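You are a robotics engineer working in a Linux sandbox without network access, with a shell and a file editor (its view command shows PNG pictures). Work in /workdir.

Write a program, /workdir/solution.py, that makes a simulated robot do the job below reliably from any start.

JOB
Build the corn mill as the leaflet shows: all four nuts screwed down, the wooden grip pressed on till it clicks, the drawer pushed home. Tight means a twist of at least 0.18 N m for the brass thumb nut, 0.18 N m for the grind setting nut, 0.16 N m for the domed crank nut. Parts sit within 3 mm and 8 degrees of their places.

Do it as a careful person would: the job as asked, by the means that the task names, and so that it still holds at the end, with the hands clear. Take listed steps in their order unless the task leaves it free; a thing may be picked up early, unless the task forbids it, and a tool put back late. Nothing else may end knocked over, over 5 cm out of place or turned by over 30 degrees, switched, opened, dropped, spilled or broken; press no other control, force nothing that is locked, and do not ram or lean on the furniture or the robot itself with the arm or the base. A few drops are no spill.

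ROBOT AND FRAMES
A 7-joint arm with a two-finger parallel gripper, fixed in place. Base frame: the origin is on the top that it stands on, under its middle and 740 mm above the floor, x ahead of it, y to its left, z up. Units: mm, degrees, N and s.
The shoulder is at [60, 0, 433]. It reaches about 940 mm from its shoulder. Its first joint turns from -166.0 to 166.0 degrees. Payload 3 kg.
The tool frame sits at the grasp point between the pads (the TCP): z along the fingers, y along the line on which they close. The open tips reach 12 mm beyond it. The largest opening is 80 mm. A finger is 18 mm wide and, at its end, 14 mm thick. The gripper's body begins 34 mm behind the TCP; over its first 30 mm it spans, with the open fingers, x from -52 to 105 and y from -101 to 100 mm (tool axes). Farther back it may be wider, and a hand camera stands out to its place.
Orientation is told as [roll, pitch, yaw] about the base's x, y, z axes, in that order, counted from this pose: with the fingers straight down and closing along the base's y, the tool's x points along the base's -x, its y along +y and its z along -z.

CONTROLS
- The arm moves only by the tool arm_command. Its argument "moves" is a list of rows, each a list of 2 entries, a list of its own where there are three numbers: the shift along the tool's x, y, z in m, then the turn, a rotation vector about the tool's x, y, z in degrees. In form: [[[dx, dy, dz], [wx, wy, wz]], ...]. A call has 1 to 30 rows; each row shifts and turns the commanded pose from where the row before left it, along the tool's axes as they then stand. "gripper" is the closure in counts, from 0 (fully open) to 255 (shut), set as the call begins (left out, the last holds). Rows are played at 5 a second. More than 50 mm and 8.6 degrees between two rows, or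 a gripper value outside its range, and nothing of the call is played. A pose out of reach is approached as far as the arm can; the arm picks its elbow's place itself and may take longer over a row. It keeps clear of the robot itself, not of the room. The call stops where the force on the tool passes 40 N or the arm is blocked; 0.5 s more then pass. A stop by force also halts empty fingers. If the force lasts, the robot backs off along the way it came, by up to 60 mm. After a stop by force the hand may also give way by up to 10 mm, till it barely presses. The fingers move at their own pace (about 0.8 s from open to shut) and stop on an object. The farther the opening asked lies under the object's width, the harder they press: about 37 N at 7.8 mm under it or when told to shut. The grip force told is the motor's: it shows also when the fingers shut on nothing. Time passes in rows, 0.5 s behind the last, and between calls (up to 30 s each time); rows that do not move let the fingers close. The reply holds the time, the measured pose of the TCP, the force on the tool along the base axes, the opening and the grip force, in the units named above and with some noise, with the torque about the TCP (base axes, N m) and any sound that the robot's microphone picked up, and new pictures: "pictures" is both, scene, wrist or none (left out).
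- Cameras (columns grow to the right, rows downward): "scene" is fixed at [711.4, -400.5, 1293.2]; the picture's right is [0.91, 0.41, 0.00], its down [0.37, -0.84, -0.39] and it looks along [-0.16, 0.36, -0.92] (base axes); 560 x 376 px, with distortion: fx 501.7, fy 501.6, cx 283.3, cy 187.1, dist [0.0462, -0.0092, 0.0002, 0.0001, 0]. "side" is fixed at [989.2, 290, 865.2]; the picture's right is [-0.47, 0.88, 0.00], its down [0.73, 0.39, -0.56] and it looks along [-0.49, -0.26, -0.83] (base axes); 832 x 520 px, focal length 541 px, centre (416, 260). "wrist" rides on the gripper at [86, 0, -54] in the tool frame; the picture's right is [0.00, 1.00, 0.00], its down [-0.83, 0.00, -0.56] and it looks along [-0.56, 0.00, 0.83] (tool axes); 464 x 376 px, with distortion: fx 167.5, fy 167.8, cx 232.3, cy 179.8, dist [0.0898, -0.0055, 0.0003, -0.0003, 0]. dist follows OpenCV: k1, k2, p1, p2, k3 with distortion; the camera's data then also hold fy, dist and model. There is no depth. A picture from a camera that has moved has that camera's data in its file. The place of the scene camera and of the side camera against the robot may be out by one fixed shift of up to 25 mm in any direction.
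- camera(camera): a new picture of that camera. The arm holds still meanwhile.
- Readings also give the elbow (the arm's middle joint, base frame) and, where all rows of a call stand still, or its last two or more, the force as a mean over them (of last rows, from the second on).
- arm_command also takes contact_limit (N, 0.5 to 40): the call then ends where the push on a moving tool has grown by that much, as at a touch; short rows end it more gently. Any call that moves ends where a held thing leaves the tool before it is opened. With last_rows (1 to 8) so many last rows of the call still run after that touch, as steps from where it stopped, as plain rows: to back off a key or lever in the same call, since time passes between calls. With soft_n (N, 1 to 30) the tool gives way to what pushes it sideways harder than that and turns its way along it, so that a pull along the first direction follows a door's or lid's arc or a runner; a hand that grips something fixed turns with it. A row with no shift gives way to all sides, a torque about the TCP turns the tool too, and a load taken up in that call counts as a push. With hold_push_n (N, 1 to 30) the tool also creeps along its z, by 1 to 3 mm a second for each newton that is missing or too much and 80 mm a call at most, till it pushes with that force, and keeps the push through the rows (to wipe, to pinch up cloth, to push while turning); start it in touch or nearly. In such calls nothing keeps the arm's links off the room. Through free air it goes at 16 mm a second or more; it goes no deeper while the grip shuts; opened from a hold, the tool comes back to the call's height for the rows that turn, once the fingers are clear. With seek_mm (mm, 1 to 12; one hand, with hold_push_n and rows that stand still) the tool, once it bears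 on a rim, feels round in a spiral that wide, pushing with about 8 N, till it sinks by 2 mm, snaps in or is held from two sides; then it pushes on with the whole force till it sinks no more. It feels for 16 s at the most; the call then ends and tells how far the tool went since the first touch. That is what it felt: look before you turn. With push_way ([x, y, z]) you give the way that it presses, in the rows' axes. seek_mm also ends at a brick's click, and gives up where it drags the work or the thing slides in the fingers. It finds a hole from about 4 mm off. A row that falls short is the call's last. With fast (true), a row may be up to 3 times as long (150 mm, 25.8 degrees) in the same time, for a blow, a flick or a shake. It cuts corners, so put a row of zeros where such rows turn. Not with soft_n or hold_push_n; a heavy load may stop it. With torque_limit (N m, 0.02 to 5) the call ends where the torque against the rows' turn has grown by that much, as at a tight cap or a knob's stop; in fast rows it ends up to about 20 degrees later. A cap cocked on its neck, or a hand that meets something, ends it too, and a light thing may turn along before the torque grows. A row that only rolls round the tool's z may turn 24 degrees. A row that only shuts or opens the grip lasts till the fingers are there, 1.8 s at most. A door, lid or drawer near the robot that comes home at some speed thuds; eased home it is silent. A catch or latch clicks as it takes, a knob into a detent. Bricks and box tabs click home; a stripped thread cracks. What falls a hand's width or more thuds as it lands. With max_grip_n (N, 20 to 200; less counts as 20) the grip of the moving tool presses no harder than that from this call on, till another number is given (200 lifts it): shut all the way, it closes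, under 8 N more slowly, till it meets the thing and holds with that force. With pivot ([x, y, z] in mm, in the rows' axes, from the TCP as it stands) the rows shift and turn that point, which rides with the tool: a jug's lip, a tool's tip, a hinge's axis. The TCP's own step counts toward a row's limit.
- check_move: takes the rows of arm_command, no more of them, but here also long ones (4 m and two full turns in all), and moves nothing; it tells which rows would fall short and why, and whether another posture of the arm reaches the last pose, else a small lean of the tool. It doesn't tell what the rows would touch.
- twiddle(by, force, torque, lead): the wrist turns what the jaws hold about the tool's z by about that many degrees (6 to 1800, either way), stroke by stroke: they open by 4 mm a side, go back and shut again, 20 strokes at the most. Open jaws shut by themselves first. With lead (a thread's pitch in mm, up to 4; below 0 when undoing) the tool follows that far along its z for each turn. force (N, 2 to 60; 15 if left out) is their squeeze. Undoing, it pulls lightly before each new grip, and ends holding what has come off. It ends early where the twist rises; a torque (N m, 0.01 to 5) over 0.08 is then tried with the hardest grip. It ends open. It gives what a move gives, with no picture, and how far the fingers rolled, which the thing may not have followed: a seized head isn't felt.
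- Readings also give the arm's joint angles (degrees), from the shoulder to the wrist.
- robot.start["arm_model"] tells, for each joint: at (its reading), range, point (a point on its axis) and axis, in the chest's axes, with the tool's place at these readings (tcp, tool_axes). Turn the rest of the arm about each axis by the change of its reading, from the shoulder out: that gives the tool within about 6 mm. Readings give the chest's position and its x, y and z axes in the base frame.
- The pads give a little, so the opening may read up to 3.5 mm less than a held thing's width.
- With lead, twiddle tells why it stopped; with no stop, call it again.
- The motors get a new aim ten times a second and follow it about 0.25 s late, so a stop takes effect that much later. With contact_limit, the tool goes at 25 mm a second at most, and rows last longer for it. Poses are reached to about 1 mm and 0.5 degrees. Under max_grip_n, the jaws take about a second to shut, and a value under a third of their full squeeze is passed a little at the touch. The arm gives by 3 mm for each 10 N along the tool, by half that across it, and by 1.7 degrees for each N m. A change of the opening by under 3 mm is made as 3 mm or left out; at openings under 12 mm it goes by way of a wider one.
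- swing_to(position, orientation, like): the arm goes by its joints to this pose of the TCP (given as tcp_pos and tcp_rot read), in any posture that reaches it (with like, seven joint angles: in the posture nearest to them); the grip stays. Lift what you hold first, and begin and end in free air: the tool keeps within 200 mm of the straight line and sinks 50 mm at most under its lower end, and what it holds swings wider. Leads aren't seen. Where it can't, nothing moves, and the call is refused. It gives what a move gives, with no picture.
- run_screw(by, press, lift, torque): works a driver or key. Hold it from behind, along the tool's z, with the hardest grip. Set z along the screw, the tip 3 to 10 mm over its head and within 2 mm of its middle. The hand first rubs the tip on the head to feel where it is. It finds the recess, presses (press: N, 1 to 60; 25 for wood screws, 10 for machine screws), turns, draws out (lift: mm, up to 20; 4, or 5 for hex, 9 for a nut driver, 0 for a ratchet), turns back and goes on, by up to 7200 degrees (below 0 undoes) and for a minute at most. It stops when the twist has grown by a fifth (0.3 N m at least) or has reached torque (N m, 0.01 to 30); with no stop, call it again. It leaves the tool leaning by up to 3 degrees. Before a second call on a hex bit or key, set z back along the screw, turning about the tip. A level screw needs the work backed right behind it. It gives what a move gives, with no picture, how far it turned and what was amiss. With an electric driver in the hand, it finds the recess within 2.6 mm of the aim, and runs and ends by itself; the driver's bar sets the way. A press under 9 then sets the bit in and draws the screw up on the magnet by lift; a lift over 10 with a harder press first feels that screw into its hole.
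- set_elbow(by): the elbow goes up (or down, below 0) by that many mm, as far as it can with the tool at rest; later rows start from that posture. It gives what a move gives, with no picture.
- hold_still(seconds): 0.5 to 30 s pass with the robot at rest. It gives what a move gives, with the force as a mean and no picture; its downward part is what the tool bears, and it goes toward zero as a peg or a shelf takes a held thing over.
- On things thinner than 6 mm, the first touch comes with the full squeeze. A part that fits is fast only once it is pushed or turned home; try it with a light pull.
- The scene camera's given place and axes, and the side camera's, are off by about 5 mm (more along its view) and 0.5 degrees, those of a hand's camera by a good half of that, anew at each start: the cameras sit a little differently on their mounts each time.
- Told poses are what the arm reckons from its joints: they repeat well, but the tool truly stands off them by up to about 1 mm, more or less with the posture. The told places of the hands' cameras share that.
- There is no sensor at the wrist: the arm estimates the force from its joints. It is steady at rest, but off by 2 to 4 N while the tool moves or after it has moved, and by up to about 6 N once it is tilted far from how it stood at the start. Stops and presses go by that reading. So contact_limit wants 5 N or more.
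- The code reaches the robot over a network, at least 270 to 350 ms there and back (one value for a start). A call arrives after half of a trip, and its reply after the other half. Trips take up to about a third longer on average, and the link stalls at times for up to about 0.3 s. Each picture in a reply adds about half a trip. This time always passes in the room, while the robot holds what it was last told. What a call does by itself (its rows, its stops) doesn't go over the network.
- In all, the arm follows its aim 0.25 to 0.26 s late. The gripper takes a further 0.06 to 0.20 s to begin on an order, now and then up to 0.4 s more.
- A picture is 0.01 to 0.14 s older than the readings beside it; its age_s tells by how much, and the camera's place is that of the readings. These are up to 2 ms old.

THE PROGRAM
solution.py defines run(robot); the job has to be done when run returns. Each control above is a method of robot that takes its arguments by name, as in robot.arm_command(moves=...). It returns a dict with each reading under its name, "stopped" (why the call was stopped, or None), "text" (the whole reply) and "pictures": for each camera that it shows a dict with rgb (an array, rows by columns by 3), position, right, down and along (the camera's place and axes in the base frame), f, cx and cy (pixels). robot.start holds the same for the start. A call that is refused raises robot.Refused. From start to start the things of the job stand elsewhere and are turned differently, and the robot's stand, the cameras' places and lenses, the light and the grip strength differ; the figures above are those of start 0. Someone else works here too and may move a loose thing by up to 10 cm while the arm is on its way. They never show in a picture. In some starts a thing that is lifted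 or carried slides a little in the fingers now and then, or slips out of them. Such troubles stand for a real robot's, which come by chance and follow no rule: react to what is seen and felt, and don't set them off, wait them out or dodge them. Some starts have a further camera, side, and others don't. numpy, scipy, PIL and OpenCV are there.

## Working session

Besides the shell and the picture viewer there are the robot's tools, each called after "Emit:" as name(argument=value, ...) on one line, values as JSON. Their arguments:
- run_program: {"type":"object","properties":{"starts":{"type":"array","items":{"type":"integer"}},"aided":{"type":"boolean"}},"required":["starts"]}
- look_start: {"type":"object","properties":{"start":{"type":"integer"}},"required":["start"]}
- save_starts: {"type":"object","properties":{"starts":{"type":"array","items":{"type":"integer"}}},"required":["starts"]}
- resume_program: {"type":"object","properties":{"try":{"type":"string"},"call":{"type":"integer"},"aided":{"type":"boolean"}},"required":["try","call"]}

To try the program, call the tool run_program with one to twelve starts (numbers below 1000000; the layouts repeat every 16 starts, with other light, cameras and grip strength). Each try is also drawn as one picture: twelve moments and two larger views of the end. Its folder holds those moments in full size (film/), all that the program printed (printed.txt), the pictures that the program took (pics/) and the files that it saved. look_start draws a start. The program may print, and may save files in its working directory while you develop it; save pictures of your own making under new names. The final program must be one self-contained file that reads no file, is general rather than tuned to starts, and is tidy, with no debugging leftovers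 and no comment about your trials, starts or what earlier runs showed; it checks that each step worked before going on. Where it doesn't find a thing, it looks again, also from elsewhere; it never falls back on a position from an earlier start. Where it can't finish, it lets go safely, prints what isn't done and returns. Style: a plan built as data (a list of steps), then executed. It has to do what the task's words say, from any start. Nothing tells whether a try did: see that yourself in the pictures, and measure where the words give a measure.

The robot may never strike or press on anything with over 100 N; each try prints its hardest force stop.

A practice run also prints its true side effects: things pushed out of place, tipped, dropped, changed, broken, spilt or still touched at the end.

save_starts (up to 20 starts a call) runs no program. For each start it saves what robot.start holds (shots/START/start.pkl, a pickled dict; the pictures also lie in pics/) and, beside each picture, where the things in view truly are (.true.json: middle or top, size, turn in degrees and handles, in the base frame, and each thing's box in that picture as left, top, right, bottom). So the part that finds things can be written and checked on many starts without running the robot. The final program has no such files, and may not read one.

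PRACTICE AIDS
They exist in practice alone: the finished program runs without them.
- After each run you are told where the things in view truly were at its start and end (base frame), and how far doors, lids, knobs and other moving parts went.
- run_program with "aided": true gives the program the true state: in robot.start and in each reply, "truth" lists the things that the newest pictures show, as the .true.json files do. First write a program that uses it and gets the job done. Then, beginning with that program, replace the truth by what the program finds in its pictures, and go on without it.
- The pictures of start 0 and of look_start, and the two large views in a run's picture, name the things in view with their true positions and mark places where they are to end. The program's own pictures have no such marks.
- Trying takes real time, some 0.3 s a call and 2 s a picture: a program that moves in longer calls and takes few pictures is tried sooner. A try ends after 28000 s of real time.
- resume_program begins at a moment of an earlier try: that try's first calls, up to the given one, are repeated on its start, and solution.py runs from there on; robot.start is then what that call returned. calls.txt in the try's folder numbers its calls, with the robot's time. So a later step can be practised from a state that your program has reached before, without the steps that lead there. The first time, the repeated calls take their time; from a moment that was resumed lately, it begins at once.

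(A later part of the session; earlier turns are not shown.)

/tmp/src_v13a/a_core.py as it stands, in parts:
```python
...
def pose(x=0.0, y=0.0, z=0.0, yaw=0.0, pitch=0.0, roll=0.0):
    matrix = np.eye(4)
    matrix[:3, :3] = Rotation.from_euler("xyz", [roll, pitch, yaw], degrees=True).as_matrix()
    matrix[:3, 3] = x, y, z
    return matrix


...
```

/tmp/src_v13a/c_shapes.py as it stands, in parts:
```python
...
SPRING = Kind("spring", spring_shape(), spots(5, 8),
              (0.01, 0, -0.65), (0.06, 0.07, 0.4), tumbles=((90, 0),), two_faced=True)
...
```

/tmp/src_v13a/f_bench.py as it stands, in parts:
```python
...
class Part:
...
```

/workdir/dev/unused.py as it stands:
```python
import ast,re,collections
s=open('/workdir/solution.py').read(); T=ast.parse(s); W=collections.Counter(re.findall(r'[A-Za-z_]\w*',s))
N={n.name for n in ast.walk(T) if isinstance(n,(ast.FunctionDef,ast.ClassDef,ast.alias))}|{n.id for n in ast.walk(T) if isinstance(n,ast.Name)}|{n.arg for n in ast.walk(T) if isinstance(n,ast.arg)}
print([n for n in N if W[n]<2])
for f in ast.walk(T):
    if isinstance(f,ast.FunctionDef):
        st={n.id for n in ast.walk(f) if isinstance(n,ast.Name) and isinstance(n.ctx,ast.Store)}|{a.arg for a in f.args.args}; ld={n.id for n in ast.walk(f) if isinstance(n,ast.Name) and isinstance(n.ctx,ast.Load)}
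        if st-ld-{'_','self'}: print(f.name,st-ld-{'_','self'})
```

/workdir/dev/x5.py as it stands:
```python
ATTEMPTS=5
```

```bash
cd /workdir && cat dev/mk.py && cat dev/dbg.py | head -150; ls; ls runs 2>/dev/null | tail -30
```

```text
# mk.py [steps=0,1,2] [resume=RUN:STEP] [extra=file] | final
import sys,glob,re,pickle,base64,subprocess
a=dict((x.split('=',1)+[''])[:2] for x in sys.argv[1:])
s=''.join(open(f).read() for f in sorted(glob.glob('/workdir/src/*.py')))
if 'final' in a:
    s=re.sub(r'(?m)^\s*?(note|probe|begin)\(.*\n','',s) if False else ''.join(l for l in s.splitlines(True) if not re.match(r'\s*(note|probe|begin)\(',l))
else:
    s+=open('/workdir/dev/dbg.py').read()
    if 'steps' in a: s+=f"STEPS={list(eval(a['steps']))}\n"
    if 'resume' in a:
        run,i=a['resume'].split(':'); n,st=pickle.load(open(f'/workdir/runs/{run}/states.pkl','rb'))[int(i)]
        st=dict(mount=st['mount'].tolist(),parts=[(p[0],p[1].tolist(),*p[2:]) for p in st['parts']],boards=[(k,p.tolist()) for k,p in st.get('boards',[])],spots=[p.tolist() for p in st.get('spots',[])])
        s+=f"RESUME={base64.b64encode(pickle.dumps(st))!r}\n"; print('resume at call',n,'(+ replayed calls)')
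    if 'by' in a: s+="BY_START="+repr({tuple(pickle.load(open(f'/workdir/shots/{k}/start.pkl','rb'))['tcp_pos']):list(v) for k,v in eval(a['by']).items()})+"\n"
    if 'drop' in a: s+=f"DROP_P={a['drop']}\nSEED={a.get('seed',0)}\n"
    if 'shift' in a: s+='SHIFT=True\n'
    if 'extra' in a: s+=open('/workdir/dev/'+a['extra']).read()
open('/workdir/solution.py','w').write(s); exec(s,{'__name__':'x'} if False else sys.modules['__main__'].__dict__); import builtins; builtins.print(len(s.splitlines()),'lines'); subprocess.run('date')


# ---- dev only
import pickle as _pk, builtins as _bi, time as _time, traceback as _tb, base64 as _b64
_LOG=[]; _SPY=[None]; _JOB=[]
def note(*a):
    _LOG.append(' '.join(str(x.tolist() if isinstance(x,np.ndarray) else x) for x in a).replace(', ',','))
def print(*a):
    note('PRINT',*a); s=_SPY[0]; s.states[100+s.n]=(s.n,_state(_JOB[0]))
    if a[0].startswith('Not'): _bi.print(a[0],a[1][:40])
class Spy:
    def __init__(s,robot):
        s.r=robot; s.start=robot.start; s.Refused=robot.Refused; s.log=[]; s.n=0; s.tag=''; s.truth=[]; s.last=robot.start; s.see(robot.start); s.states={}; s.log.append(('start',robot.start))
    def see(s,rep):
        for t in rep.get('truth') or []:
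            old=[o for o in s.truth if o['name']==t['name']]
            if 'thumb' in t['name']:
                old=sorted(old,key=lambda o:np.linalg.norm(np.subtract(o['centre'],t['centre'])))
                old=old[:1] if old and np.linalg.norm(np.subtract(old[0]['centre'],t['centre']))<12 else []
            s.truth=[o for o in s.truth if not any(o is x for x in old)]+[dict(t,n=s.n)]
    def __getattr__(s,name):
        def f(**k):
            try: rep=getattr(s.r,name)(**k)
            except s.Refused as e: s.n+=1; note(f'#{s.n} {name} REFUSED',str(e)[:200]); s.log.append((s.tag,{})); raise
            s.n+=1; s.see(rep)
            opts=' '.join(f'{a}={np.round(b,2).tolist() if isinstance(b,list) else b}' for a,b in k.items() if a!='moves')
            if 'tcp_pos' in rep:
                s.last=rep
                note(f"#{s.n} {name[:3]}{len(k.get('moves',[]))} {opts} t{rep['time_s']:.0f} p{rep['tcp_pos']} r{rep['tcp_rot']} F{rep['wrist_force']} M{rep['moment'][2]} w{rep['gripper_width']} g{rep['grasp_force']} j7 {rep['joint angles'][6]:.0f} ez{rep['elbow'][2]:.0f}"+_near(rep))
            else: note(f"#{s.n} {name} {opts}")
            known=('time_s','tcp_pos','tcp_rot','wrist_force','moment','gripper_width','grasp_force','joint','elbow','chest','stops so','taken','mean force')
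            for l in rep['text'].split('\n'):
                if l and not l.startswith(known): note('     >',l[:200])
            s.log.append((s.tag,rep)); return rep
        return f
    def save(s): _pk.dump(s.log,open('log.pkl','wb')); _pk.dump(s.states,open('states.pkl','wb')); open('log.txt','w').write('\n'.join(_LOG)+'\n')
def show(T): return f"{T[:3,3].round(1).tolist()} yaw {heading(T):.1f} lean {lean(T):.1f}"
def change(A,B): return untwist(inverse(A)@B).round(1).tolist()
TRUE={'body':('corn mill body',(0,5)),'drawer':('meal drawer',(0,-44.5)),'spring':('burr spring',(0,0)),'ring burr':('ring burr',(0,0)),'cone burr':('cone burr',(0,0)),'hopper':('mill hopper',(0,0)),'thumb nut':('brass thumb nut',(0,0)),'grind nut':('grind setting nut',(0,0)),'crank':('mill crank',(-51.3,0)),'domed nut':('domed crank nut',(0,0)),'wooden grip':('wooden crank grip',(0,0))}
def versus(part):
    s=_SPY[0]; n,off=TRUE[part.kind.name]
    T=[(pose(*t['centre'][:2],t['foot_top_z'][0],t['yaw'])@pose(*off),t) for t in (s.truth if s else []) if t['name']==n]
    if not T: return 'at '+show(part.place)
    P,t=min(T,key=lambda p:np.linalg.norm(p[0][:3,3]-part.place[:3,3])); d=P[:3,3]-part.place[:3,3]
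    return f"TRUE{'' if t['n']==s.n else '(old)'}{d.round(1).tolist()}" + (f" y{wrap(heading(P)-heading(part.place),part.kind.period):.0f}" if part.kind.period else '') + (f" tilt{t['tilt']}" if t['tilt'] else '')
import random as _rn
DROPS={}; DROP_P=0; _RND=[]; _DROPPED={}
SHIFT=False; _SH={}
def _shift(job,i):
    s=_SPY[0]
    if not _SH:
        r=_rn.Random(int(abs(s.start['tcp_pos'][1])*10)+SEED+77); d=r.uniform(20,70)*np.exp(1j*r.uniform(0,6.3)); _SH.update(i=r.choice([4,6,7,8,9,11,12,13,13,14,15,16,17,17,18]),d=pose(d.real,d.imag*.5,0,r.uniform(-8,8)))
    if SHIFT and _SH['i']==i:
        _SH['i']=-1; note('SHIFTED',i,show(_SH['d'])); job.bench.move_mill(job.bench.mill.place@_SH['d'])
_align=Job.align
def _al(job,*a,**k):
    _shift(job,[x.name for x in _FULL].index(_SPY[0].tag)); return _align(job,*a,**k)
Job.align=_al
def probe(job,path):
    s=_SPY[0]; arm=job.arm; i=[x.name for x in _FULL].index(s.tag)
    if i in DROPS:
        x,y=DROPS.pop(i); part=job.part; pts=job.bench.cloud(part.place,part,reach=FAR); end=path[-1]; end=pose(*(job.on_mill(pose(x,y))-end@job.held)[:2,3])@end
        arm.follow(carry_path(arm.aim,end,job.hold.opening,part.kind,job.held,pts)); arm.jaws(job.hold.width+15); arm.jaws(0); _DROPPED[s.tag]=1
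        note('DROPPED',part.kind.name,x,y); return
    if not _RND: _RND.append(_rn.Random(int(abs(s.start['tcp_pos'][1])*10)+SEED))
    rnd=_RND[0]
    if _DROPPED.get(s.tag) or rnd.random()>=DROP_P: _DROPPED[s.tag]=1; return
    _DROPPED[s.tag]=1; k=rnd.randrange(0,max(len(path)-2,1))
    if k and not arm.follow(path[:k]): return
    arm.follow(path[k:k+4],gripper=closure(job.hold.width+20)); arm.jaws(0)
    note('DROPPED',job.part.kind.name,k,len(path),(path[min(k+1,len(path)-1)]@job.held)[:3,3].round())
SEED=0
def _state(job):
    b=job.bench; return dict(mount=b.mount,parts=[(p.kind.name,p.place,p.fitted) for p in b.parts if not p.lost],boards=[(BOARDS.index(p.kind),p.place) for p in b.boards],spots=b.spots)
def begin(job,step):
    _JOB[:]=[job]; s=_SPY[0]; s.tag=step.name; i=_FULL.index(step); s.states[i]=(s.n,_state(job)); note(f'== {i} {step.name} cpu{_time.process_time():.0f}')
    if step.action in (screw_down,straighten,press_on): _shift(job,i)
    if job.bench.mill is None and RESUME:
        st=_pk.loads(_b64.b64decode(RESUME)); b=job.bench; b.mount=np.array(st['mount']); K={k.name:k for k in (*KIT,BODY,LEAFLET)}
        b.parts=[Part(K[n],np.array(p),f) for n,p,f in st['parts']]; b.mill=b.parts[0]; b.boards=[Part(BOARDS[k],np.array(p)) for k,p in st['boards']]; b.spots=[np.array(p) for p in st['spots']]
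_run=run; _FULL=list(PLAN); RESUME=None; STEPS=None
def run(robot):
    s=_SPY[0]=Spy(robot); _pick_steps(robot)
    if STEPS is not None: PLAN[:]=[_FULL[i] for i in STEPS]
    try: _run(s); s.states[99]=(s.n,_state(_JOB[0]))
    except Exception as e:
        note(_tb.format_exc()); _bi.print('!',s.tag,repr(e)[:150])
        try: s.camera(camera='wrist')
        except Exception: pass
    finally: s.save()
BY_START={}
def _pick_steps(robot):
    global STEPS,DROP_P
    for k,v in BY_START.items():
        if np.allclose(k,robot.start['tcp_pos'],atol=1.0):
            DROPS.update({x[0]:x[1:] for x in v if isinstance(x,tuple)}); STEPS=[x if isinstance(x,int) else x[0] for x in v if not isinstance(x,float)]; DROP_P=([x for x in v if isinstance(x,float)]+[DROP_P])[0]

def _near(rep):
    T=[t for t in rep.get('truth') or [] if t['name'] in [v[0] for v in TRUE.values()] and t['name']!='corn mill body']
    if not T or not any(k in _SPY[0].tag for k in ('screw','straight','press')): return ''
    n=TRUE[{'thumb':'thumb nut','grind':'grind nut','domed':'domed nut','straight':'domed nut','press':'wooden grip'}[[k for k in ('thumb','grind','domed','straight','press') if k in _SPY[0].tag][0]]][0]
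    C=[t for t in T if t['name']=='mill crank' and t['centre'][2]>100]; T=[t for t in T if t['name']==n]
    if not T: return ''
    t=min(T,key=lambda t:np.linalg.norm(np.subtract(t['centre'],rep['tcp_pos'])))
    return f" N z{t['foot_top_z'][0]:.0f} y{t['yaw']:.0f}"+(f" C y{C[0]['yaw']:.0f} t{C[0]['tilt']}" if C else '')
dev
pics
runs
shots
solution.py
src
start0
031_start514
031_start515
031_start516
031_start517
031_start518
031_start519
031_start520
031_start521
031_start522
031_start523
032_start0
032_start1
032_start10
032_start13
032_start2
032_start3
032_start4
032_start7
033_start0
033_start1
033_start11
033_start12
033_start14
033_start15
033_start2
033_start3
033_start4
033_start5
033_start6
033_start9
```

```bash
cd /workdir && cat src/f_bench.py
```

```text
# ---------------------------------------------------------------- what is known of the table

KIT = (HOPPER, DRAWER, CRANK, CONE, RING, GRIND_NUT, GRIP, THUMB_NUT, THUMB_NUT, SPRING, DOMED_NUT)
LOOK_ALIKES = {SPRING, DOMED_NUT}
SURE = 1.1  # the merit at which the search for a lost part ends


@dataclass(eq=False)
class Part:
    kind: Kind
    place: np.ndarray
    fitted: bool = False
    lost: bool = False  # whether its place is only a guess
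    stray: bool = False  # whether it has left the place where it was laid out
    views: list = field(default_factory=list)  # the close views of it as it lies now

    @property
    def middle(self):
        return pose(*apply(self.place, self.kind.middle))

    def is_near(self, place, distance, angle):
        """Whether it is that close to a pose, or to one in which it looks the same."""
        off = inverse(place) @ self.place
        turn = abs(wrap(heading(off), self.kind.period)) if self.kind.period else 0
        return np.linalg.norm(off[:3, 3]) < distance and np.hypot(lean(off), turn) < angle

    def lose(self, how):
        """Marks it as to be looked for anew; returns the trouble to raise."""
        self.lost = self.stray = True
        return Trouble(f"the {self.kind.name} {how}")


def overlap(a, b):
    """Whether the two parts would take up the same room."""
    return any(one.kind.shape.way_out(one.place, apply(other.place, other.kind.probes), UP, 2.0) > 0
               for one, other in ((a, b), (b, a)))


def share_out(kinds, found):
    """Gives each of the kinds a spot of its own from the (merit, part) pairs, with the most merit in all."""
    spots, table = [], {}
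    for merit, part in best_first(found):
        spot = next((spot for spot in spots if overlap(spot, part)), part)
        if spot is part:
            spots.append(part)
        table.setdefault((part.kind, spot), (merit, part))
    merits = np.reshape([table.get((kind, spot), [0])[0] for kind in kinds for spot in spots], (len(kinds), len(spots)))
    pairs = [(kinds[row], spots[column]) for row, column in zip(*linear_sum_assignment(merits, maximize=True))]
    return [table[pair] for pair in pairs if pair in table]


def spots_between(parts):
    """Bare places on the kit's boards: half way between two parts, and clear of the pegs and rests under them."""
    pairs = [(a.middle, b.middle) for a, b in combinations(parts, 2) if 70 < gap(a.middle, b.middle) < 190]
    spots = [pose(*(a[:2, 3] + b[:2, 3]) / 2, BOARD) for a, b in pairs]
    return [spot for spot in spots
            if all(gap(spot, part.middle) > (32 if part.kind.laid_out == BOARD else 80) for part in parts)]


class Bench:
    """The mill, the leaflet and the parts, as the cameras have shown them."""

    def __init__(self, arm):
        self.arm, self.mount = arm, np.eye(4)
        self.mill, self.parts, self.boards, self.first_views, self.spots = None, [], [], [], []
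        self.doubts_mill = self.trusts_mill = False
        self.misses = []  # the grasps that have failed

    def others(self, *but):
        return [(part.kind.shape, part.place) for part in self.parts if part not in but and not part.lost]

    def look(self):
        picture = self.arm.robot.camera(camera="wrist")["pictures"]["wrist"]
        return View(picture, self.arm.tool, self.arm.opening).correct(self.mount)

    def look_from(self, tool):
        self.arm.go_round_to(tool, self.cloud(tool, reach=FAR))
        return self.look()

    def find_mill(self):
        """Picks the mill out of the fixed cameras' pictures, and makes sure of it from above."""
        pictures = self.arm.robot.start["pictures"]
        guesses = [guess for name in ("scene", "side") if name in pictures
                   for guess in Search([View(pictures[name])], (350, -150), 750, 5.0).find(BODY, count=6)]
        for _, guess in best_first(guesses)[:6]:
            self.arm.travel(above(hand([*guess[:2, 3], 320], bearing(guess[:2, 3]))), gripper=0)
            found = Search([self.look()], guess[:2, 3], 250, 3.0).find(BODY, count=4)
            note("mill", [round(merit, 2) for merit, _ in found])
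            if found and found[0][0] > 0.13:
                return found[0][1]
        raise Trouble("the mill's body is not to be seen")

    def survey(self):
        """Finds the mill, tunes the hand camera on it from four sides, and finds the rest."""
        guess = self.find_mill()
        outward = heading(guess) + 180 * (abs(wrap(heading(guess) - bearing(guess[:2, 3]))) > 90)
        views = [self.look_from(hand([*guess[:2, 3], 225], outward + turn)) for turn in (-90, 0, 85, 165)]
        fits = [fit(views, BODY.shape, guess @ pose(yaw=turn), (5, 5, 0, 0, 0, 3),
                    (8, 8, 6, 6, 4, 4, 3, 2, 2, 1.5, 1.5), mount=np.eye(4)) for turn in (0, 180)]
        place, support, self.mount = max(fits, key=lambda result: result[1])
        note("calibration", show(place), [round(result[1], 2) for result in fits], untwist(self.mount).round(2))
        views = [view.correct(self.mount) for view in views]
        note("each", [round(agreement([view], BODY.shape, place, ()), 2) for view in views])
        if support < 0.3 or min(agreement([view], BODY.shape, place, ()) for view in views) < 0.35:
            raise Trouble("the mill's body does not look as it should")
        self.mill = Part(BODY, place, fitted=True)
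        self.parts = [self.mill]
        self.find_leaflet(views)
        views += self.side_views(150, 0)
        self.take_stock(views)
        laid_out = [part for part in self.parts if part.kind in KIT and not part.lost]
        self.boards, self.spots = list(self.find_boards(views, laid_out)), spots_between(laid_out)
        self.first_views = [view.mask([(part.kind.shape, part.place) for part in laid_out]) for view in views]

    def side_views(self, x, turn):
        """Pictures of the table from that far out on both sides of the mill."""
        sides = sorted(apply(self.mill.place, [[(x, -10, 230), (x, -110, 230)], [(-x, -110, 230), (-x, -10, 230)]]),
                       key=lambda points: np.linalg.norm(points[0, :2]))
        return [self.look_from(hand(point, bearing(point) + spin + turn))
                for points, spin in zip(sides, (180, 0)) for point in points]

    def find_leaflet(self, views):
        for merit, place in Search(views, self.mill.place[:2, 3], 480, 5.0, self.others()).find(LEAFLET, count=8):
            if (inverse(place) @ self.mill.place)[1, 3] > 0:
                place = place @ pose(yaw=180)
            note("leaflet", round(merit, 2), show(inverse(self.mill.place) @ place))
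            if merit > 0.17:
                self.parts.append(Part(LEAFLET, place))
                return

    def find_boards(self, views, parts):
        """The boards that the parts are laid out on, which face the same way as the mill."""
        search = Search(views, self.mill.place[:2, 3], 600, 5.0, self.others())
        for kind in BOARDS:
            for _, guess in search.guesses(kind, np.eye(4), 30):
                place, support, _ = fit(views, kind.shape, guess, kind.slack(6), others=search.others)
                beside = [part for part in parts if gap(place, part.middle) > 150]
                if support > 0.3 and len(beside) < len(parts) - 1:
                    note("board", round(support, 2), show(place))
                    yield Part(kind, place @ pose(yaw=180 * (place[:3, 1] @ self.mill.place[:3, 1] < 0)))
                    parts = beside
                    break

    def take_stock(self, views):
        """Finds the parts of the kit in the views; those that do not show clearly count as lost."""
        missing = list(KIT)
        for least in (0.3, 0.24, 0.0):
            search = Search(views, self.mill.place[:2, 3], 500, 2.0, self.others())
            found = [(merit, Part(kind, place, lost=not least)) for kind in dict.fromkeys(missing)
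                     for merit, place in search.find(kind, count=4 if kind.period else 12)]
            found = [pair for pair in found if not any(overlap(pair[1], other) for other in self.parts)]
            for merit, part in share_out(missing, found):
                if merit > least:
                    note("found", part.kind.name, round(merit, 2), versus(part))
                    missing.remove(part.kind)
                    self.parts.append(part)
        self.parts += [Part(kind, self.mill.place, lost=True) for kind in missing]

    def cloud(self, near, *but, reach=300):
        """Points on the things round a place."""
        things = self.others(*but) + [(board.kind.shape, board.place) for board in self.boards]
        points = np.vstack([np.empty((0, 3)), *(apply(place, shape.cloud) for shape, place in things)])
        return points[np.linalg.norm(points[:, :2] - near[:2, 3], axis=1) < reach]

    def close_views(self, part):
        """Pictures of a part from three sides, from as low as the hand can turn over it however it lies."""
        arm, polar = self.arm, to_polar(hand(part.middle[:3, 3] + max(part.kind.size / 2 + 30, 55) * UP, 0))
        polar[0] = np.clip(polar[0], 290, 730)
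        tools = [from_polar(np.r_[polar[:3], spin, 0, 0]) for spin in np.linspace(-60, 160, 17)]
        points = self.cloud(part.middle)
        rise = max(rise_over(hand_bodies(tool, 80), points) for tool in tools)
        return [self.look_from(raised(tool, rise)) for tool in tools[::8 if to_polar(arm.aim)[3] < 50 else -8]]

    def make_out(self, part):
        """Works out from a part's close views how it lies near its place; returns (merit, place)."""
        kind, others = part.kind, self.others(part)
        search = Search(part.views, part.middle[:2, 3], 45 + kind.size, max(kind.size / 45, 1.5), others)
        guesses = [part.place, *(place for _, place in search.find_stray(kind, 3))]
        ground = self.cloud(part.place, part, *(other for other in self.parts if other.kind is LEAFLET))
        merit, place = Swarm(part.views, kind, others, ground).best_fit(guesses)
        note("make out", kind.name, round(merit, 2), "col", round(colour_match(part.views, kind, place), 2), show(place), versus(Part(kind, place)))
        return merit, place

    def misses_at(self, part):
        return sum(gap(part.middle, miss) < 20 for miss in self.misses)

    def examine(self, part, bonus=0.0):
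        """Looks closely at where a part is thought to be; returns (merit, place, views) for what shows there."""
        for _ in range(2):
            looked_at, part.views = part.middle, self.close_views(part)
            merit, part.place = self.make_out(part)
            if merit < 1 or gap(looked_at, part.middle) < 45:
                break
        return merit + bonus - 0.04 * self.misses_at(part), part.place, part.views

    def is_behind_leaflet(self, place):
        offsets = [(inverse(part.place) @ place)[:2, 3] for part in self.parts if part.kind is LEAFLET]
        return any(abs(x) < 230 and y > 20 for x, y in offsets)

    def likely_places(self, kind, sweep):
        """(promise, place) pairs for a lost part: by what has changed since the survey, or from other places."""
        views = (self.side_views(*sweep) if sweep else
                 [self.look_from(view.tool).compare(view) for view in self.first_views])
        found = Search(views, self.mill.place[:2, 3], 500, 2.0, self.others()).find_stray(kind, 8)
        found = best_first(((merit + 0.15) * (0.2 + newness(views, kind, place)), place) for merit, place in found
                           if not self.is_behind_leaflet(place))
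        note("rummage", [(round(float(m), 2), apply(p, kind.middle).round().tolist()) for m, p in found[:6]])
        return found

    def was_mixed_up(self, part, merit):
        """Where the close views of a part show its look-alike better, the two change places; tells whether they did."""
        for other in self.parts:
            if {part.kind, other.kind} == LOOK_ALIKES and not other.fitted:
                rival, place = self.make_out(Part(other.kind, part.place, views=part.views))
                if rival > max(merit, 1.0) and gap(place, other.place) > 30:
                    part.place, other.place = other.place, place
                    return True
        return False

    def rummage(self, part):
        """Looks for a lost part where it was last, and then all over the table; returns its place and views."""
        tried, finds = [], [self.examine(part)]
        if self.was_mixed_up(part, finds[0][0]):
            finds = [self.examine(part)]
        for sweep, least in ((None, 1.04), ((120, -40), 1.0), ((170, 20), 0.85)):
            allowed = len(tried) + 4
            for promise, place in self.likely_places(part.kind, sweep) if finds[0][0] < SURE else ():
                part.place = place
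                if finds[0][0] < SURE and len(tried) < allowed and all(gap(part.middle, other) > 30 for other in tried):
                    tried.append(part.middle)
                    finds = best_first([*finds, self.examine(part, (promise - 0.2) / 5)])
            if finds[0][0] > least:
                return finds[0][1:]
        raise Trouble(f"the {part.kind.name} is not to be seen")

    def find_again(self, part):
        part.place, part.views = self.rummage(part)
        part.lost, part.stray = False, True

    def loose(self, kind):
        """A part of that kind that is not fitted yet: one that has gone astray, or the one nearest to the mill."""
        part = min((part for part in self.parts if part.kind is kind and not part.fitted),
                   key=lambda part: (not part.stray, part.lost, gap(part.place, self.mill.place)))
        part.lost |= kind is CRANK and not part.stray  # its two ends look alike from afar
        if part.lost:
            self.find_again(part)
        return part

    def sight(self, part):
        """Measures a loose part once more as the hand comes near it; tells whether it is still there."""
        kind, others = part.kind, self.others(part)
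        view = self.look()
        part.views.append(view)
        slack = kind.slack(4) if lean(part.place) < 0.01 else kind.slack(2, 2, 4)
        _, place = hunt(part.views, kind.shape, [part.place], slack, others)
        support, _ = hunt([view], kind.shape, [place], kind.slack(1, turn=1), others, 0)
        is_there = agreement([view], kind.shape, place, others) + support / 2 > (0.38 if part.stray else 0.6)
        note("sight", kind.name, round(support, 2), change(part.place, place), versus(Part(kind, place)), round(agreement([view], kind.shape, place, others), 2))
        if is_there:
            part.place = place
        return is_there

    def move_mill(self, place):
        """Notes a new place for the mill and all that is on it."""
        shift = place @ inverse(self.mill.place)
        for part in self.parts:
            if part.fitted:
                part.place = shift @ part.place

    def sight_mill(self, view, turn=1.0):
        """Measures the mill once more, a small change counting by half; notes whether it seems moved."""
        others, was = self.others(self.mill), self.mill.place
        place, support, _ = fit([view], BODY.shape, was, BODY.slack(2, turn=turn), others=others)
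        note("sight mill", round(support, 2), round(agreement([view], BODY.shape, place, others), 2), change(was, place), versus(Part(BODY, place)))
        self.doubts_mill = not self.trusts_mill and (support + agreement([view], BODY.shape, place, others) < 0.5
                                                     or shows_better_aside(view, BODY.shape, place, others))
        if support >= 0.3:
            step = untwist(inverse(was) @ place)
            self.move_mill(was @ twist(step * (0.5 if np.linalg.norm(step * (1, 1, 0, 0, 0, 2)) < 4.5 else 1)))

    def follow_mill(self):
        """Looks from four sides for where the mill has been moved to."""
        was, fits = self.mill.place, []
        views = [self.look_from(hand([*was[:2, 3], 300], bearing(was[:2, 3]) + spin)) for spin in (-70, 10, 90, 165)]
        for _, guess in [(0, was), *Search(views, was[:2, 3], 250, 3.0).guesses(BODY, np.eye(4), 6)]:
            self.move_mill(pose(*guess[:2, 3], 0, heading(was) + wrap(heading(guess) - heading(was), 180)))
            fits.append(hunt(views, BODY.shape, [self.mill.place], BODY.slack(4, turn=2), self.others(self.mill), 1))
        support, place = best_first(fits)[0]
        note("mill anew", [round(support, 2) for support, _ in fits], change(was, place), versus(Part(BODY, place)))
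        self.doubts_mill, self.trusts_mill = support < 0.3, support >= 0.3 and gap(was, place) < 4
        self.move_mill(was if self.doubts_mill else place)
        if self.doubts_mill:
            raise Trouble("the mill is not to be seen")

    def look_over(self, spot):
        """Looks down at a spot of the mill with the hand empty, and measures the mill anew."""
        for _ in range(2):
            if self.doubts_mill:
                self.follow_mill()
            point = (self.mill.place @ spot)[:2, 3]
            view = self.look_from(hand([*point, 245], bearing(point) + to_polar(self.arm.aim)[3]) @ pose(x=70))
            self.sight_mill(view)
            if not self.doubts_mill:
                break
        return view
```

```bash
cd /workdir && python3 dev/mk.py resume=032_start13:221 steps='[3]' extra=x5.py; tail -5 runs/032_start13/calls.txt; grep -n "PRINT\|DROPPED\|make room" runs/032_start13/log.txt | cut -c1-160
```

```text
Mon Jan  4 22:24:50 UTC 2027
resume at call 121 (+ replayed calls)
2289 lines
183 555.5 s swing_to
184 557.4 s arm_command
185 557.7 s camera
186 559.5 s arm_command
187 560.9 s arm_command
69:DROPPED spring 110 30
70:PRINT put the spring on the spindle: the spring slipped out
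147:make room [np.float64(-18.0),np.float64(-12.0)] [18,33] 110 29
189:make room [np.float64(-12.0)] [18,31] 115 30
238:make room [] [18,30] 120 31
239:PRINT put the spring on the spindle: the spring lies where the hand cannot get at it
273:make room [] [18,30] 120 31
274:PRINT put the spring on the spindle: the spring lies where the hand cannot get at it
308:make room [] [18,30] 120 31
313:make room [] [18,30] 120 31
314:PRINT put the spring on the spindle: the spring lies where the hand cannot get at it
348:make room [] [18,30] 120 31
353:make room [] [18,30] 120 31
354:PRINT put the spring on the spindle: the spring lies where the hand cannot get at it
371:PRINT Not done: put the spring on the spindle; put the cone burr on the spindle
```

Emit:
resume_program(try="032_start13", call=121, aided=true)

```text
start 13: the program ran to its end; ended at 408 s after 27 calls; force stops 0; side effects: none; picture: runs/034_start13/film.png
truly, at the start (base frame, mm): corn mill body middle [576.0, -117.0, 96.0], turned -164.0 degrees; meal drawer middle [878.0, 22.0, 31.0], turned -176.0 degrees; burr spring middle [389.0, -35.0, 16.0], turned -176.0 degrees; ring burr middle [752.0, 35.0, 20.0], turned -176.0 degrees; cone burr middle [397.0, -150.0, 35.0], turned -176.0 degrees; mill hopper middle [833.0, -114.0, 35.0], turned -176.0 degrees; mill crank middle [310.0, 24.0, 32.0], turned -176.0 degrees; brass thumb nut middle [319.0, -41.0, 16.0], turned -176.0 degrees; brass thumb nut middle [249.0, -46.0, 16.0], turned -176.0 degrees; grind setting nut middle [327.0, -145.0, 16.0], turned -176.0 degrees; domed crank nut middle [757.0, -34.0, 19.0], turned -176.0 degrees; wooden crank grip middle [257.0, -151.0, 27.0], turned -176.0 degrees; mill crank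 board middle [321.0, -76.0, 9.0], turned -176.0 degrees
truly, at the end (base frame, mm): corn mill body middle [587.0, -114.0, 96.0], turned -165.0 degrees; meal drawer middle [878.0, 22.0, 31.0], turned -176.0 degrees; burr spring middle [480.0, -180.0, 8.0], turned -156.0 degrees; ring burr middle [752.0, 35.0, 20.0], turned -176.0 degrees; cone burr middle [397.0, -150.0, 35.0], turned -176.0 degrees; mill hopper middle [833.0, -114.0, 35.0], turned -176.0 degrees; mill crank middle [310.0, 24.0, 32.0], turned -176.0 degrees; brass thumb nut middle [319.0, -41.0, 16.0], turned -176.0 degrees; brass thumb nut middle [249.0, -46.0, 16.0], turned -176.0 degrees; grind setting nut middle [327.0, -145.0, 16.0], turned -176.0 degrees; domed crank nut middle [757.0, -34.0, 19.0], turned -176.0 degrees; wooden crank grip middle [257.0, -151.0, 27.0], turned -176.0 degrees; corn mill leaflet middle [656.0, -335.0, 133.0], turned -177.0 degrees; mill crank board middle [321.0, -76.0, 9.0], turned -176.0 degrees
Not done: put the spring on the spindle
```

```bash
cd /workdir; cut -c1-220 runs/034_start13/log.txt | grep -v camera | head -70
```

```text
== 3 put the spring on the spindle cpu1
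PRINT put the spring on the spindle: min() iterable argument is empty
#1 arm3  t366 p[480.1,-180.6,153.1] r[0.5,0.2,-83.1] F[0.7,0.1,0.5] M0.06 w79.9 g0.1 j7 24 ez683
#2 arm15 contact_limit=15 t370 p[479.8,-180.7,223.0] r[0.4,0.2,-83.1] F[-0.5,-1.0,-1.0] M0.11 w79.9 g0.0 j7 38 ez724
#3 arm4  t372 p[480.4,-180.0,295.3] r[0.4,0.2,-83.1] F[-0.3,-1.0,-1.2] M0.05 w79.9 g0.1 j7 46 ez746
landed [0.9,0.9,0.3] [0.1,0.0,-0.0]
#4 arm2  t373 p[480.4,-180.1,295.3] r[0.4,0.2,-83.1] F[-0.4,-1.1,-1.0] M0.05 w79.9 g0.1 j7 46 ez746
landed [0.0,-0.1,0.0] [0.0,-0.0,-0.0]
#5 arm15  t377 p[556.5,-212.3,379.9] r[0.0,0.2,21.8] F[-0.1,0.4,-0.4] M0.06 w79.9 g0.1 j7 -39 ez744
landed [0.1,0.2,-0.1] [-0.0,0.2,0.0]
#6 set0 by=120 t378 p[556.4,-212.6,379.9] r[0.0,0.1,21.7] F[-0.1,0.3,-0.5] M0.06 w79.9 g0.1 j7 -39 ez744
     > out of reach,approached as far as the arm can: row 1
#7 swi0 position=[556.41,-212.55,380.0] orientation=[0.0,0.0,21.82] like=[-23.18,0.0,0.0,125.0,0.0,35.0,-45.0] t382 p[556.8,-212.4,380.3] r[-0.2,0.2,21.9] F[-0.4,-1.3,0.6] M0.24 w79.9 g0.0 j7 -45 ez746
#8 arm5 gripper=0 t384 p[528.5,-155.5,244.9] r[0.0,-0.4,32.4] F[-0.6,-1.2,0.4] M0.09 w79.9 g0.0 j7 -51 ez732
landed [-0.4,0.8,-0.1] [-0.0,-0.4,-0.0]
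sight mill 0.64 0.63 [-0.3,-0.1,0.0,0.0,0.0,-0.1] TRUE[0.0,-0.1,0.0] y-0
aside -0.21
PRINT put the spring on the spindle: min() iterable argument is empty
#10 arm3  t386 p[528.6,-156.0,244.9] r[0.1,-0.3,32.3] F[-0.2,-1.0,0.3] M0.07 w79.9 g0.2 j7 -51 ez732
#11 arm3  t388 p[528.8,-156.0,295.0] r[0.1,-0.4,32.4] F[0.2,-0.6,-0.4] M0.1 w79.9 g0.0 j7 -51 ez745
landed [0.3,-0.5,0.0] [-0.1,0.0,-0.0]
#12 arm3 gripper=0 t389 p[533.4,-162.6,244.7] r[0.2,0.2,38.1] F[-0.7,-1.4,0.3] M0.02 w79.9 g0.1 j7 -56 ez730
landed [0.3,-0.6,-0.3] [-0.2,0.2,0.0]
sight mill 0.61 0.62 [-0.2,0.1,0.0,0.0,0.0,-0.1] TRUE[-0.0,0.0,0.0] y-0
aside -0.19
PRINT put the spring on the spindle: min() iterable argument is empty
#14 arm3  t391 p[533.3,-162.5,244.8] r[0.2,0.2,38.0] F[-0.7,-1.6,0.3] M0.03 w79.9 g0.0 j7 -56 ez730
#15 arm3  t393 p[532.6,-161.9,295.4] r[0.2,0.2,38.1] F[-0.3,-0.2,-0.3] M0.06 w79.9 g0.1 j7 -57 ez743
landed [-0.8,0.7,0.4] [-0.0,-0.0,0.0]
#16 arm3 gripper=0 t394 p[538.3,-167.6,245.2] r[-0.2,0.1,44.1] F[-0.2,0.0,0.5] M0.22 w79.9 g0.1 j7 -63 ez728
landed [0.1,0.1,0.2] [0.2,0.1,0.2]
sight mill 0.62 0.65 [0.2,0.1,0.0,0.0,0.0,-0.0] TRUE[0.2,0.2,0.0] y-0
aside -0.16
PRINT put the spring on the spindle: min() iterable argument is empty
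#18 arm3  t396 p[538.3,-167.5,245.1] r[-0.2,0.1,44.1] F[-0.1,-0.2,0.7] M0.21 w79.9 g0.0 j7 -63 ez728
#19 arm3  t398 p[538.5,-167.3,294.5] r[-0.3,0.1,44.1] F[0.0,0.1,-1.2] M0.12 w79.9 g0.1 j7 -63 ez741
landed [0.2,0.3,-0.5] [0.1,0.0,0.0]
#20 arm3 gripper=0 t399 p[543.7,-173.5,245.0] r[0.2,-0.1,51.0] F[0.1,-1.6,0.7] M0.1 w79.9 g0.1 j7 -70 ez726
landed [-0.1,-0.4,0.0] [-0.2,-0.1,-0.3]
sight mill 0.63 0.65 [0.1,-0.0,0.0,0.0,0.0,0.0] TRUE[0.2,0.1,0.0] y-0
aside -0.18
PRINT put the spring on the spindle: min() iterable argument is empty
#22 arm3  t401 p[543.7,-173.4,245.1] r[0.2,-0.1,50.9] F[0.1,-1.6,0.8] M0.1 w79.9 g0.1 j7 -70 ez726
#23 arm3  t403 p[543.6,-173.3,294.9] r[0.1,-0.1,50.9] F[0.6,-0.3,-1.8] M0.14 w79.9 g0.1 j7 -71 ez739
landed [-0.1,0.2,-0.1] [0.1,-0.0,0.1]
#24 arm3 gripper=0 t404 p[551.4,-179.0,245.0] r[0.2,-0.1,57.9] F[0.5,0.0,-0.5] M0.08 w79.9 g0.1 j7 -78 ez723
landed [0.4,-0.8,0.0] [-0.2,-0.1,0.0]
sight mill 0.64 0.63 [0.1,0.1,0.0,0.0,0.0,-0.0] TRUE[0.2,0.2,0.0] y-0
aside -0.2
PRINT Not done: put the spring on the spindle
#26 arm3  t406 p[551.0,-178.8,295.6] r[0.1,-0.1,57.9] F[0.2,0.0,-1.1] M-0.02 w79.9 g0.1 j7 -78 ez737
landed [-0.4,0.2,0.6] [0.1,0.0,0.0]
#27 arm3  t408 p[551.0,-177.9,355.5] r[0.1,-0.1,57.9] F[-0.1,-0.4,-1.0] M0.11 w79.9 g0.1 j7 -78 ez748
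landed [0.0,0.9,-0.1] [-0.0,-0.0,0.0]
```

```bash
cd /workdir && cat > dev/x6.py <<'E'
ATTEMPTS=3
_begin=begin
def begin(job,step):
    first=job.bench.mill is None
    _begin(job,step)
    if first:
        job.bench.parts.append(Part(SPRING,pose(480,-180,0),lost=True,stray=True)); job.pushed=-30
E
python3 dev/mk.py resume=032_start13:221 steps='[3]' extra=x6.py
```

```text
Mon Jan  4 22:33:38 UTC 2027
resume at call 121 (+ replayed calls)
2295 lines
```

Emit:
resume_program(try="032_start13", call=121, aided=true)

```text
start 13: the program ran to its end; ended at 693 s after 105 calls; force stops 0; side effects: none; picture: runs/035_start13/film.png
truly, at the start (base frame, mm): corn mill body middle [576.0, -117.0, 96.0], turned -164.0 degrees; meal drawer middle [878.0, 22.0, 31.0], turned -176.0 degrees; burr spring middle [389.0, -35.0, 16.0], turned -176.0 degrees; ring burr middle [752.0, 35.0, 20.0], turned -176.0 degrees; cone burr middle [397.0, -150.0, 35.0], turned -176.0 degrees; mill hopper middle [833.0, -114.0, 35.0], turned -176.0 degrees; mill crank middle [310.0, 24.0, 32.0], turned -176.0 degrees; brass thumb nut middle [319.0, -41.0, 16.0], turned -176.0 degrees; brass thumb nut middle [249.0, -46.0, 16.0], turned -176.0 degrees; grind setting nut middle [327.0, -145.0, 16.0], turned -176.0 degrees; domed crank nut middle [757.0, -34.0, 19.0], turned -176.0 degrees; wooden crank grip middle [257.0, -151.0, 27.0], turned -176.0 degrees; mill crank board middle [321.0, -76.0, 9.0], turned -176.0 degrees
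truly, at the end (base frame, mm): corn mill body middle [587.0, -114.0, 96.0], turned -165.0 degrees; meal drawer middle [879.0, 22.0, 31.0], turned -175.0 degrees; burr spring middle [587.0, -119.0, 88.0], turned -120.0 degrees; ring burr middle [752.0, 35.0, 20.0], turned -176.0 degrees; cone burr middle [360.0, -95.0, 35.0], turned -145.0 degrees; mill hopper middle [833.0, -114.0, 35.0], turned -176.0 degrees; mill crank middle [310.0, 24.0, 32.0], turned -176.0 degrees; brass thumb nut middle [319.0, -41.0, 16.0], turned -176.0 degrees; brass thumb nut middle [249.0, -46.0, 16.0], turned -176.0 degrees; grind setting nut middle [327.0, -145.0, 16.0], turned -176.0 degrees; domed crank nut middle [757.0, -34.0, 19.0], turned -176.0 degrees; wooden crank grip middle [257.0, -151.0, 27.0], turned -176.0 degrees; corn mill leaflet middle [656.0, -335.0, 133.0], turned -177.0 degrees; mill crank board middle [321.0, -76.0, 9.0], turned -176.0 degrees
```

```bash
cd /workdir; cut -c1-200 runs/035_start13/log.txt | grep -v "camera\|^landed\|^#" | head -70
```

```text
== 3 put the spring on the spindle cpu0
E [(129,0),(126,0),(124,17),(123,6),(122,6),(121,19)]
make out spring 1.29 col 0.61 [480.3,-180.2,-0.1] yaw -100.7 lean 0.0 TRUE[-0.3,0.2,0.1]
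E [(99,150),(98,86),(90,145),(89,42),(89,177),(88,167)]
make out domed nut 0.99 col 0.12 [480.2,-179.9,20.6] yaw 123.2 lean 149.7 TRUE[276.8,145.9,-12.6]
make room [] False 120 31
     > every row is in reach
     > every row is in reach
hold 48 0 36 [369.0,-24.0,55.0,39.0,0.0,-0.0] 0.0 to [313.0,-18.0,55.0,63.0,0.0,0.0] [215.5,-82.7,8.0] yaw -165.2 lean 0.0
sight cone burr 0.76 [-0.6,-0.2,0.0,0.0,0.0,0.0] TRUE[0.3,0.6,0.0] 0.68
sight cone burr 0.73 [-0.1,0.1,0.0,0.0,0.0,0.0] TRUE[0.4,0.5,0.0] 0.76
held 17.8 [-0.4,-0.1,-0.2,-0.1,0.1,-0.2]
E [(151,0),(150,0),(146,0),(145,0),(145,0),(145,0)]
make out cone burr 1.51 col 0.83 [359.5,-95.7,7.3] yaw 157.1 lean 0.0 TRUE[0.5,0.7,0.7]
     > would fall short: row 14,16,17,18 (row 14: joint 2,5 at its end (1 is at the shoulder); short by 50.0 mm and 1.0 degrees; another posture of the arm reaches the last pose)
     > would fall short: row 14,16 (row 14: joint 2,5 at its end (1 is at the shoulder); short by 50.0 mm and 1.0 degrees; another posture of the arm reaches the last pose)
     > every row is in reach
     > every row is in reach
hold 8 0 221 [448.0,-24.0,23.0,19.0,9.0,-27.0] 0 to [749.0,-1.0,29.0,-4.0,-2.0,-28.0] [-250.5,-42.5,6.8] yaw 64.1 lean 0.0
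sight spring 0.68 [-0.1,0.0,0.0,0.0,0.0,-0.0] TRUE[-0.3,0.1,0.1] 0.36
sight spring 0.6 [-0.1,0.0,0.0,0.0,0.0,-0.0] TRUE[-0.3,-0.0,0.1] 0.34
E [(123,0),(122,0),(118,2),(116,3),(115,13),(113,13)]
make out spring 1.23 col 0.5 [480.4,-180.0,-0.7] yaw -161.4 lean 0.0 TRUE[-0.4,0.0,0.7]
held 15.4 [0.0,-0.1,-0.4,0.3,0.2,-0.0]
     > out of reach,approached as far as the arm can: row 1
E [(112,0),(110,0),(108,3),(108,3),(107,3),(102,31)]
make out spring 1.12 col 0.83 [819.9,-12.6,7.6] yaw 122.3 lean 0.0 TRUE[0.1,0.6,0.4]
E [(91,170),(90,91),(89,42),(87,180),(85,152),(85,141)]
make out domed nut 0.91 col 0.89 [820.5,-15.6,25.0] yaw 179.8 lean 169.7 TRUE[-63.5,-18.4,-17.0]
     > every row is in reach
     > every row is in reach
hold 48 0 16 [760.0,-1.0,27.0,16.0,0.0,0.0] 0 to [346.0,-16.0,26.0,31.0,0.0,0.0] [181.1,-75.8,6.8] yaw -72.9 lean 0.0
sight spring 0.46 [0.1,0.1,0.0,0.0,0.0,0.0] TRUE[0.3,0.6,0.4] 0.34
sight spring 0.58 [-0.0,0.0,0.0,0.0,0.0,0.0] TRUE[0.3,0.6,0.4] 0.45
E [(109,0),(109,0),(104,3),(104,3),(103,2),(100,8)]
make out spring 1.09 col 0.77 [819.9,-12.6,6.8] yaw 158.4 lean 0.0 TRUE[0.1,0.6,1.2]
held 16.7 [0.3,0.9,-1.1,-0.0,0.2,0.2]
     > stopped in row 10: the force on the tool changed by as much as was asked; the commanded pose now lies on the row's line,as far along as the tool got
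E [(125,0),(123,0),(120,2),(118,2),(117,3),(114,22)]
make out spring 1.25 col 0.82 [393.7,-93.9,7.9] yaw 36.4 lean 0.0 TRUE[0.3,0.9,0.1]
E [(94,89),(92,42),(89,41),(87,179),(86,44),(84,150)]
make out domed nut 0.94 col 0.88 [388.0,-84.4,11.2] yaw -59.3 lean 89.5 TRUE[369.0,50.4,-3.2]
     > every row is in reach
     > every row is in reach
hold 8 0 12 [347.0,-16.0,22.0,22.0,0.0,0.0] 0.0 to [541.0,-13.0,161.0,58.0,0.0,0.0] [0.0,0.0,147.0] yaw -120.0 lean 0.0
sight spring 0.64 [-0.0,0.1,0.0,0.0,0.0,-0.0] TRUE[0.3,0.9,0.1] 0.86
sight spring 0.0 [-0.0,0.0,0.0,0.0,0.0,-0.0] TRUE(old)[0.4,0.9,0.1] 1.0
E [(105,0),(104,0),(97,2),(97,2),(95,22),(94,17)]
make out spring 1.05 col 0.71 [393.7,-93.8,7.7] yaw -73.4 lean 0.0 TRUE(old)[0.3,0.8,0.3]
held 16.5 [0.1,-0.1,-0.3,0.0,0.0,0.0]
in hand 0.58 [0.2,-0.2,-0.0,-0.0,0.0,-0.0] TRUE[-0.0,0.2,0.5] TRUE[-0.2,0.1,0.5]
sight mill 0.56 0.66 [0.2,0.2,0.0,0.0,0.0,0.0] TRUE[0.5,0.3,0.0] y-0
aside -0.28
lower [0.4,-0.1,147.3] yaw -119.7 lean 0.3 TRUE[-0.5,0.1,-0.3]
     > out of reach,approached as far as the arm can: row 1
sight mill 0.63 0.65 [-0.5,0.2,0.0,0.0,0.0,-0.2] TRUE[-0.1,0.3,0.0] y-0
aside -0.17
seat spring 0.63 [0.1,-0.2,1.8,-0.9,0.4,0.0] TRUE[-1.2,0.1,0.0] 0.47
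```

View /workdir/runs/035_start13/film.png

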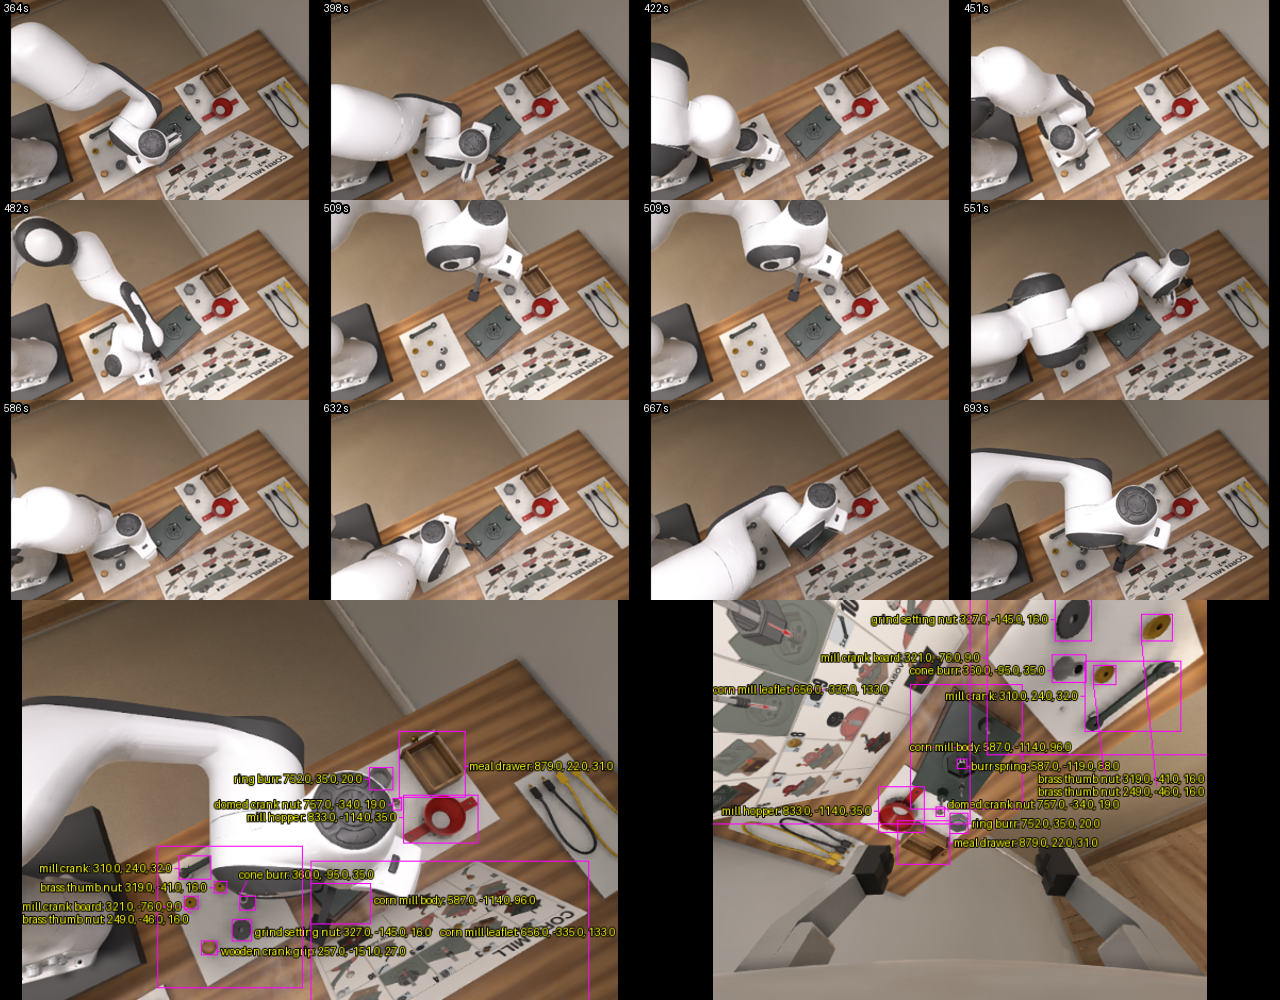

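```bash
cd /workdir && python3 dev/mk.py final && awk 'length>120' solution.py; python3 dev/unused.py; grep -n "note(\|probe(\|begin(\|truth\|open(" solution.py; cp solution.py /tmp/solution_v13_final.py; cp solution.py dev/solution_v13_final.py.txt; rm -rf /tmp/src_v13; cp -r src /tmp/src_v13; md5sum solution.py; df -h /workdir | tail -1
```

```text
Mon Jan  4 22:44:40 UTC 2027
2153 lines
['ValueError', 'enumerate', 'Exception', 'numpy', 'dict', 'getattr']
survey {'step'}
c2c2089338dac6b3534e116617a17ed1  solution.py
/dev/vda        252G   16G   66G  19% /
```

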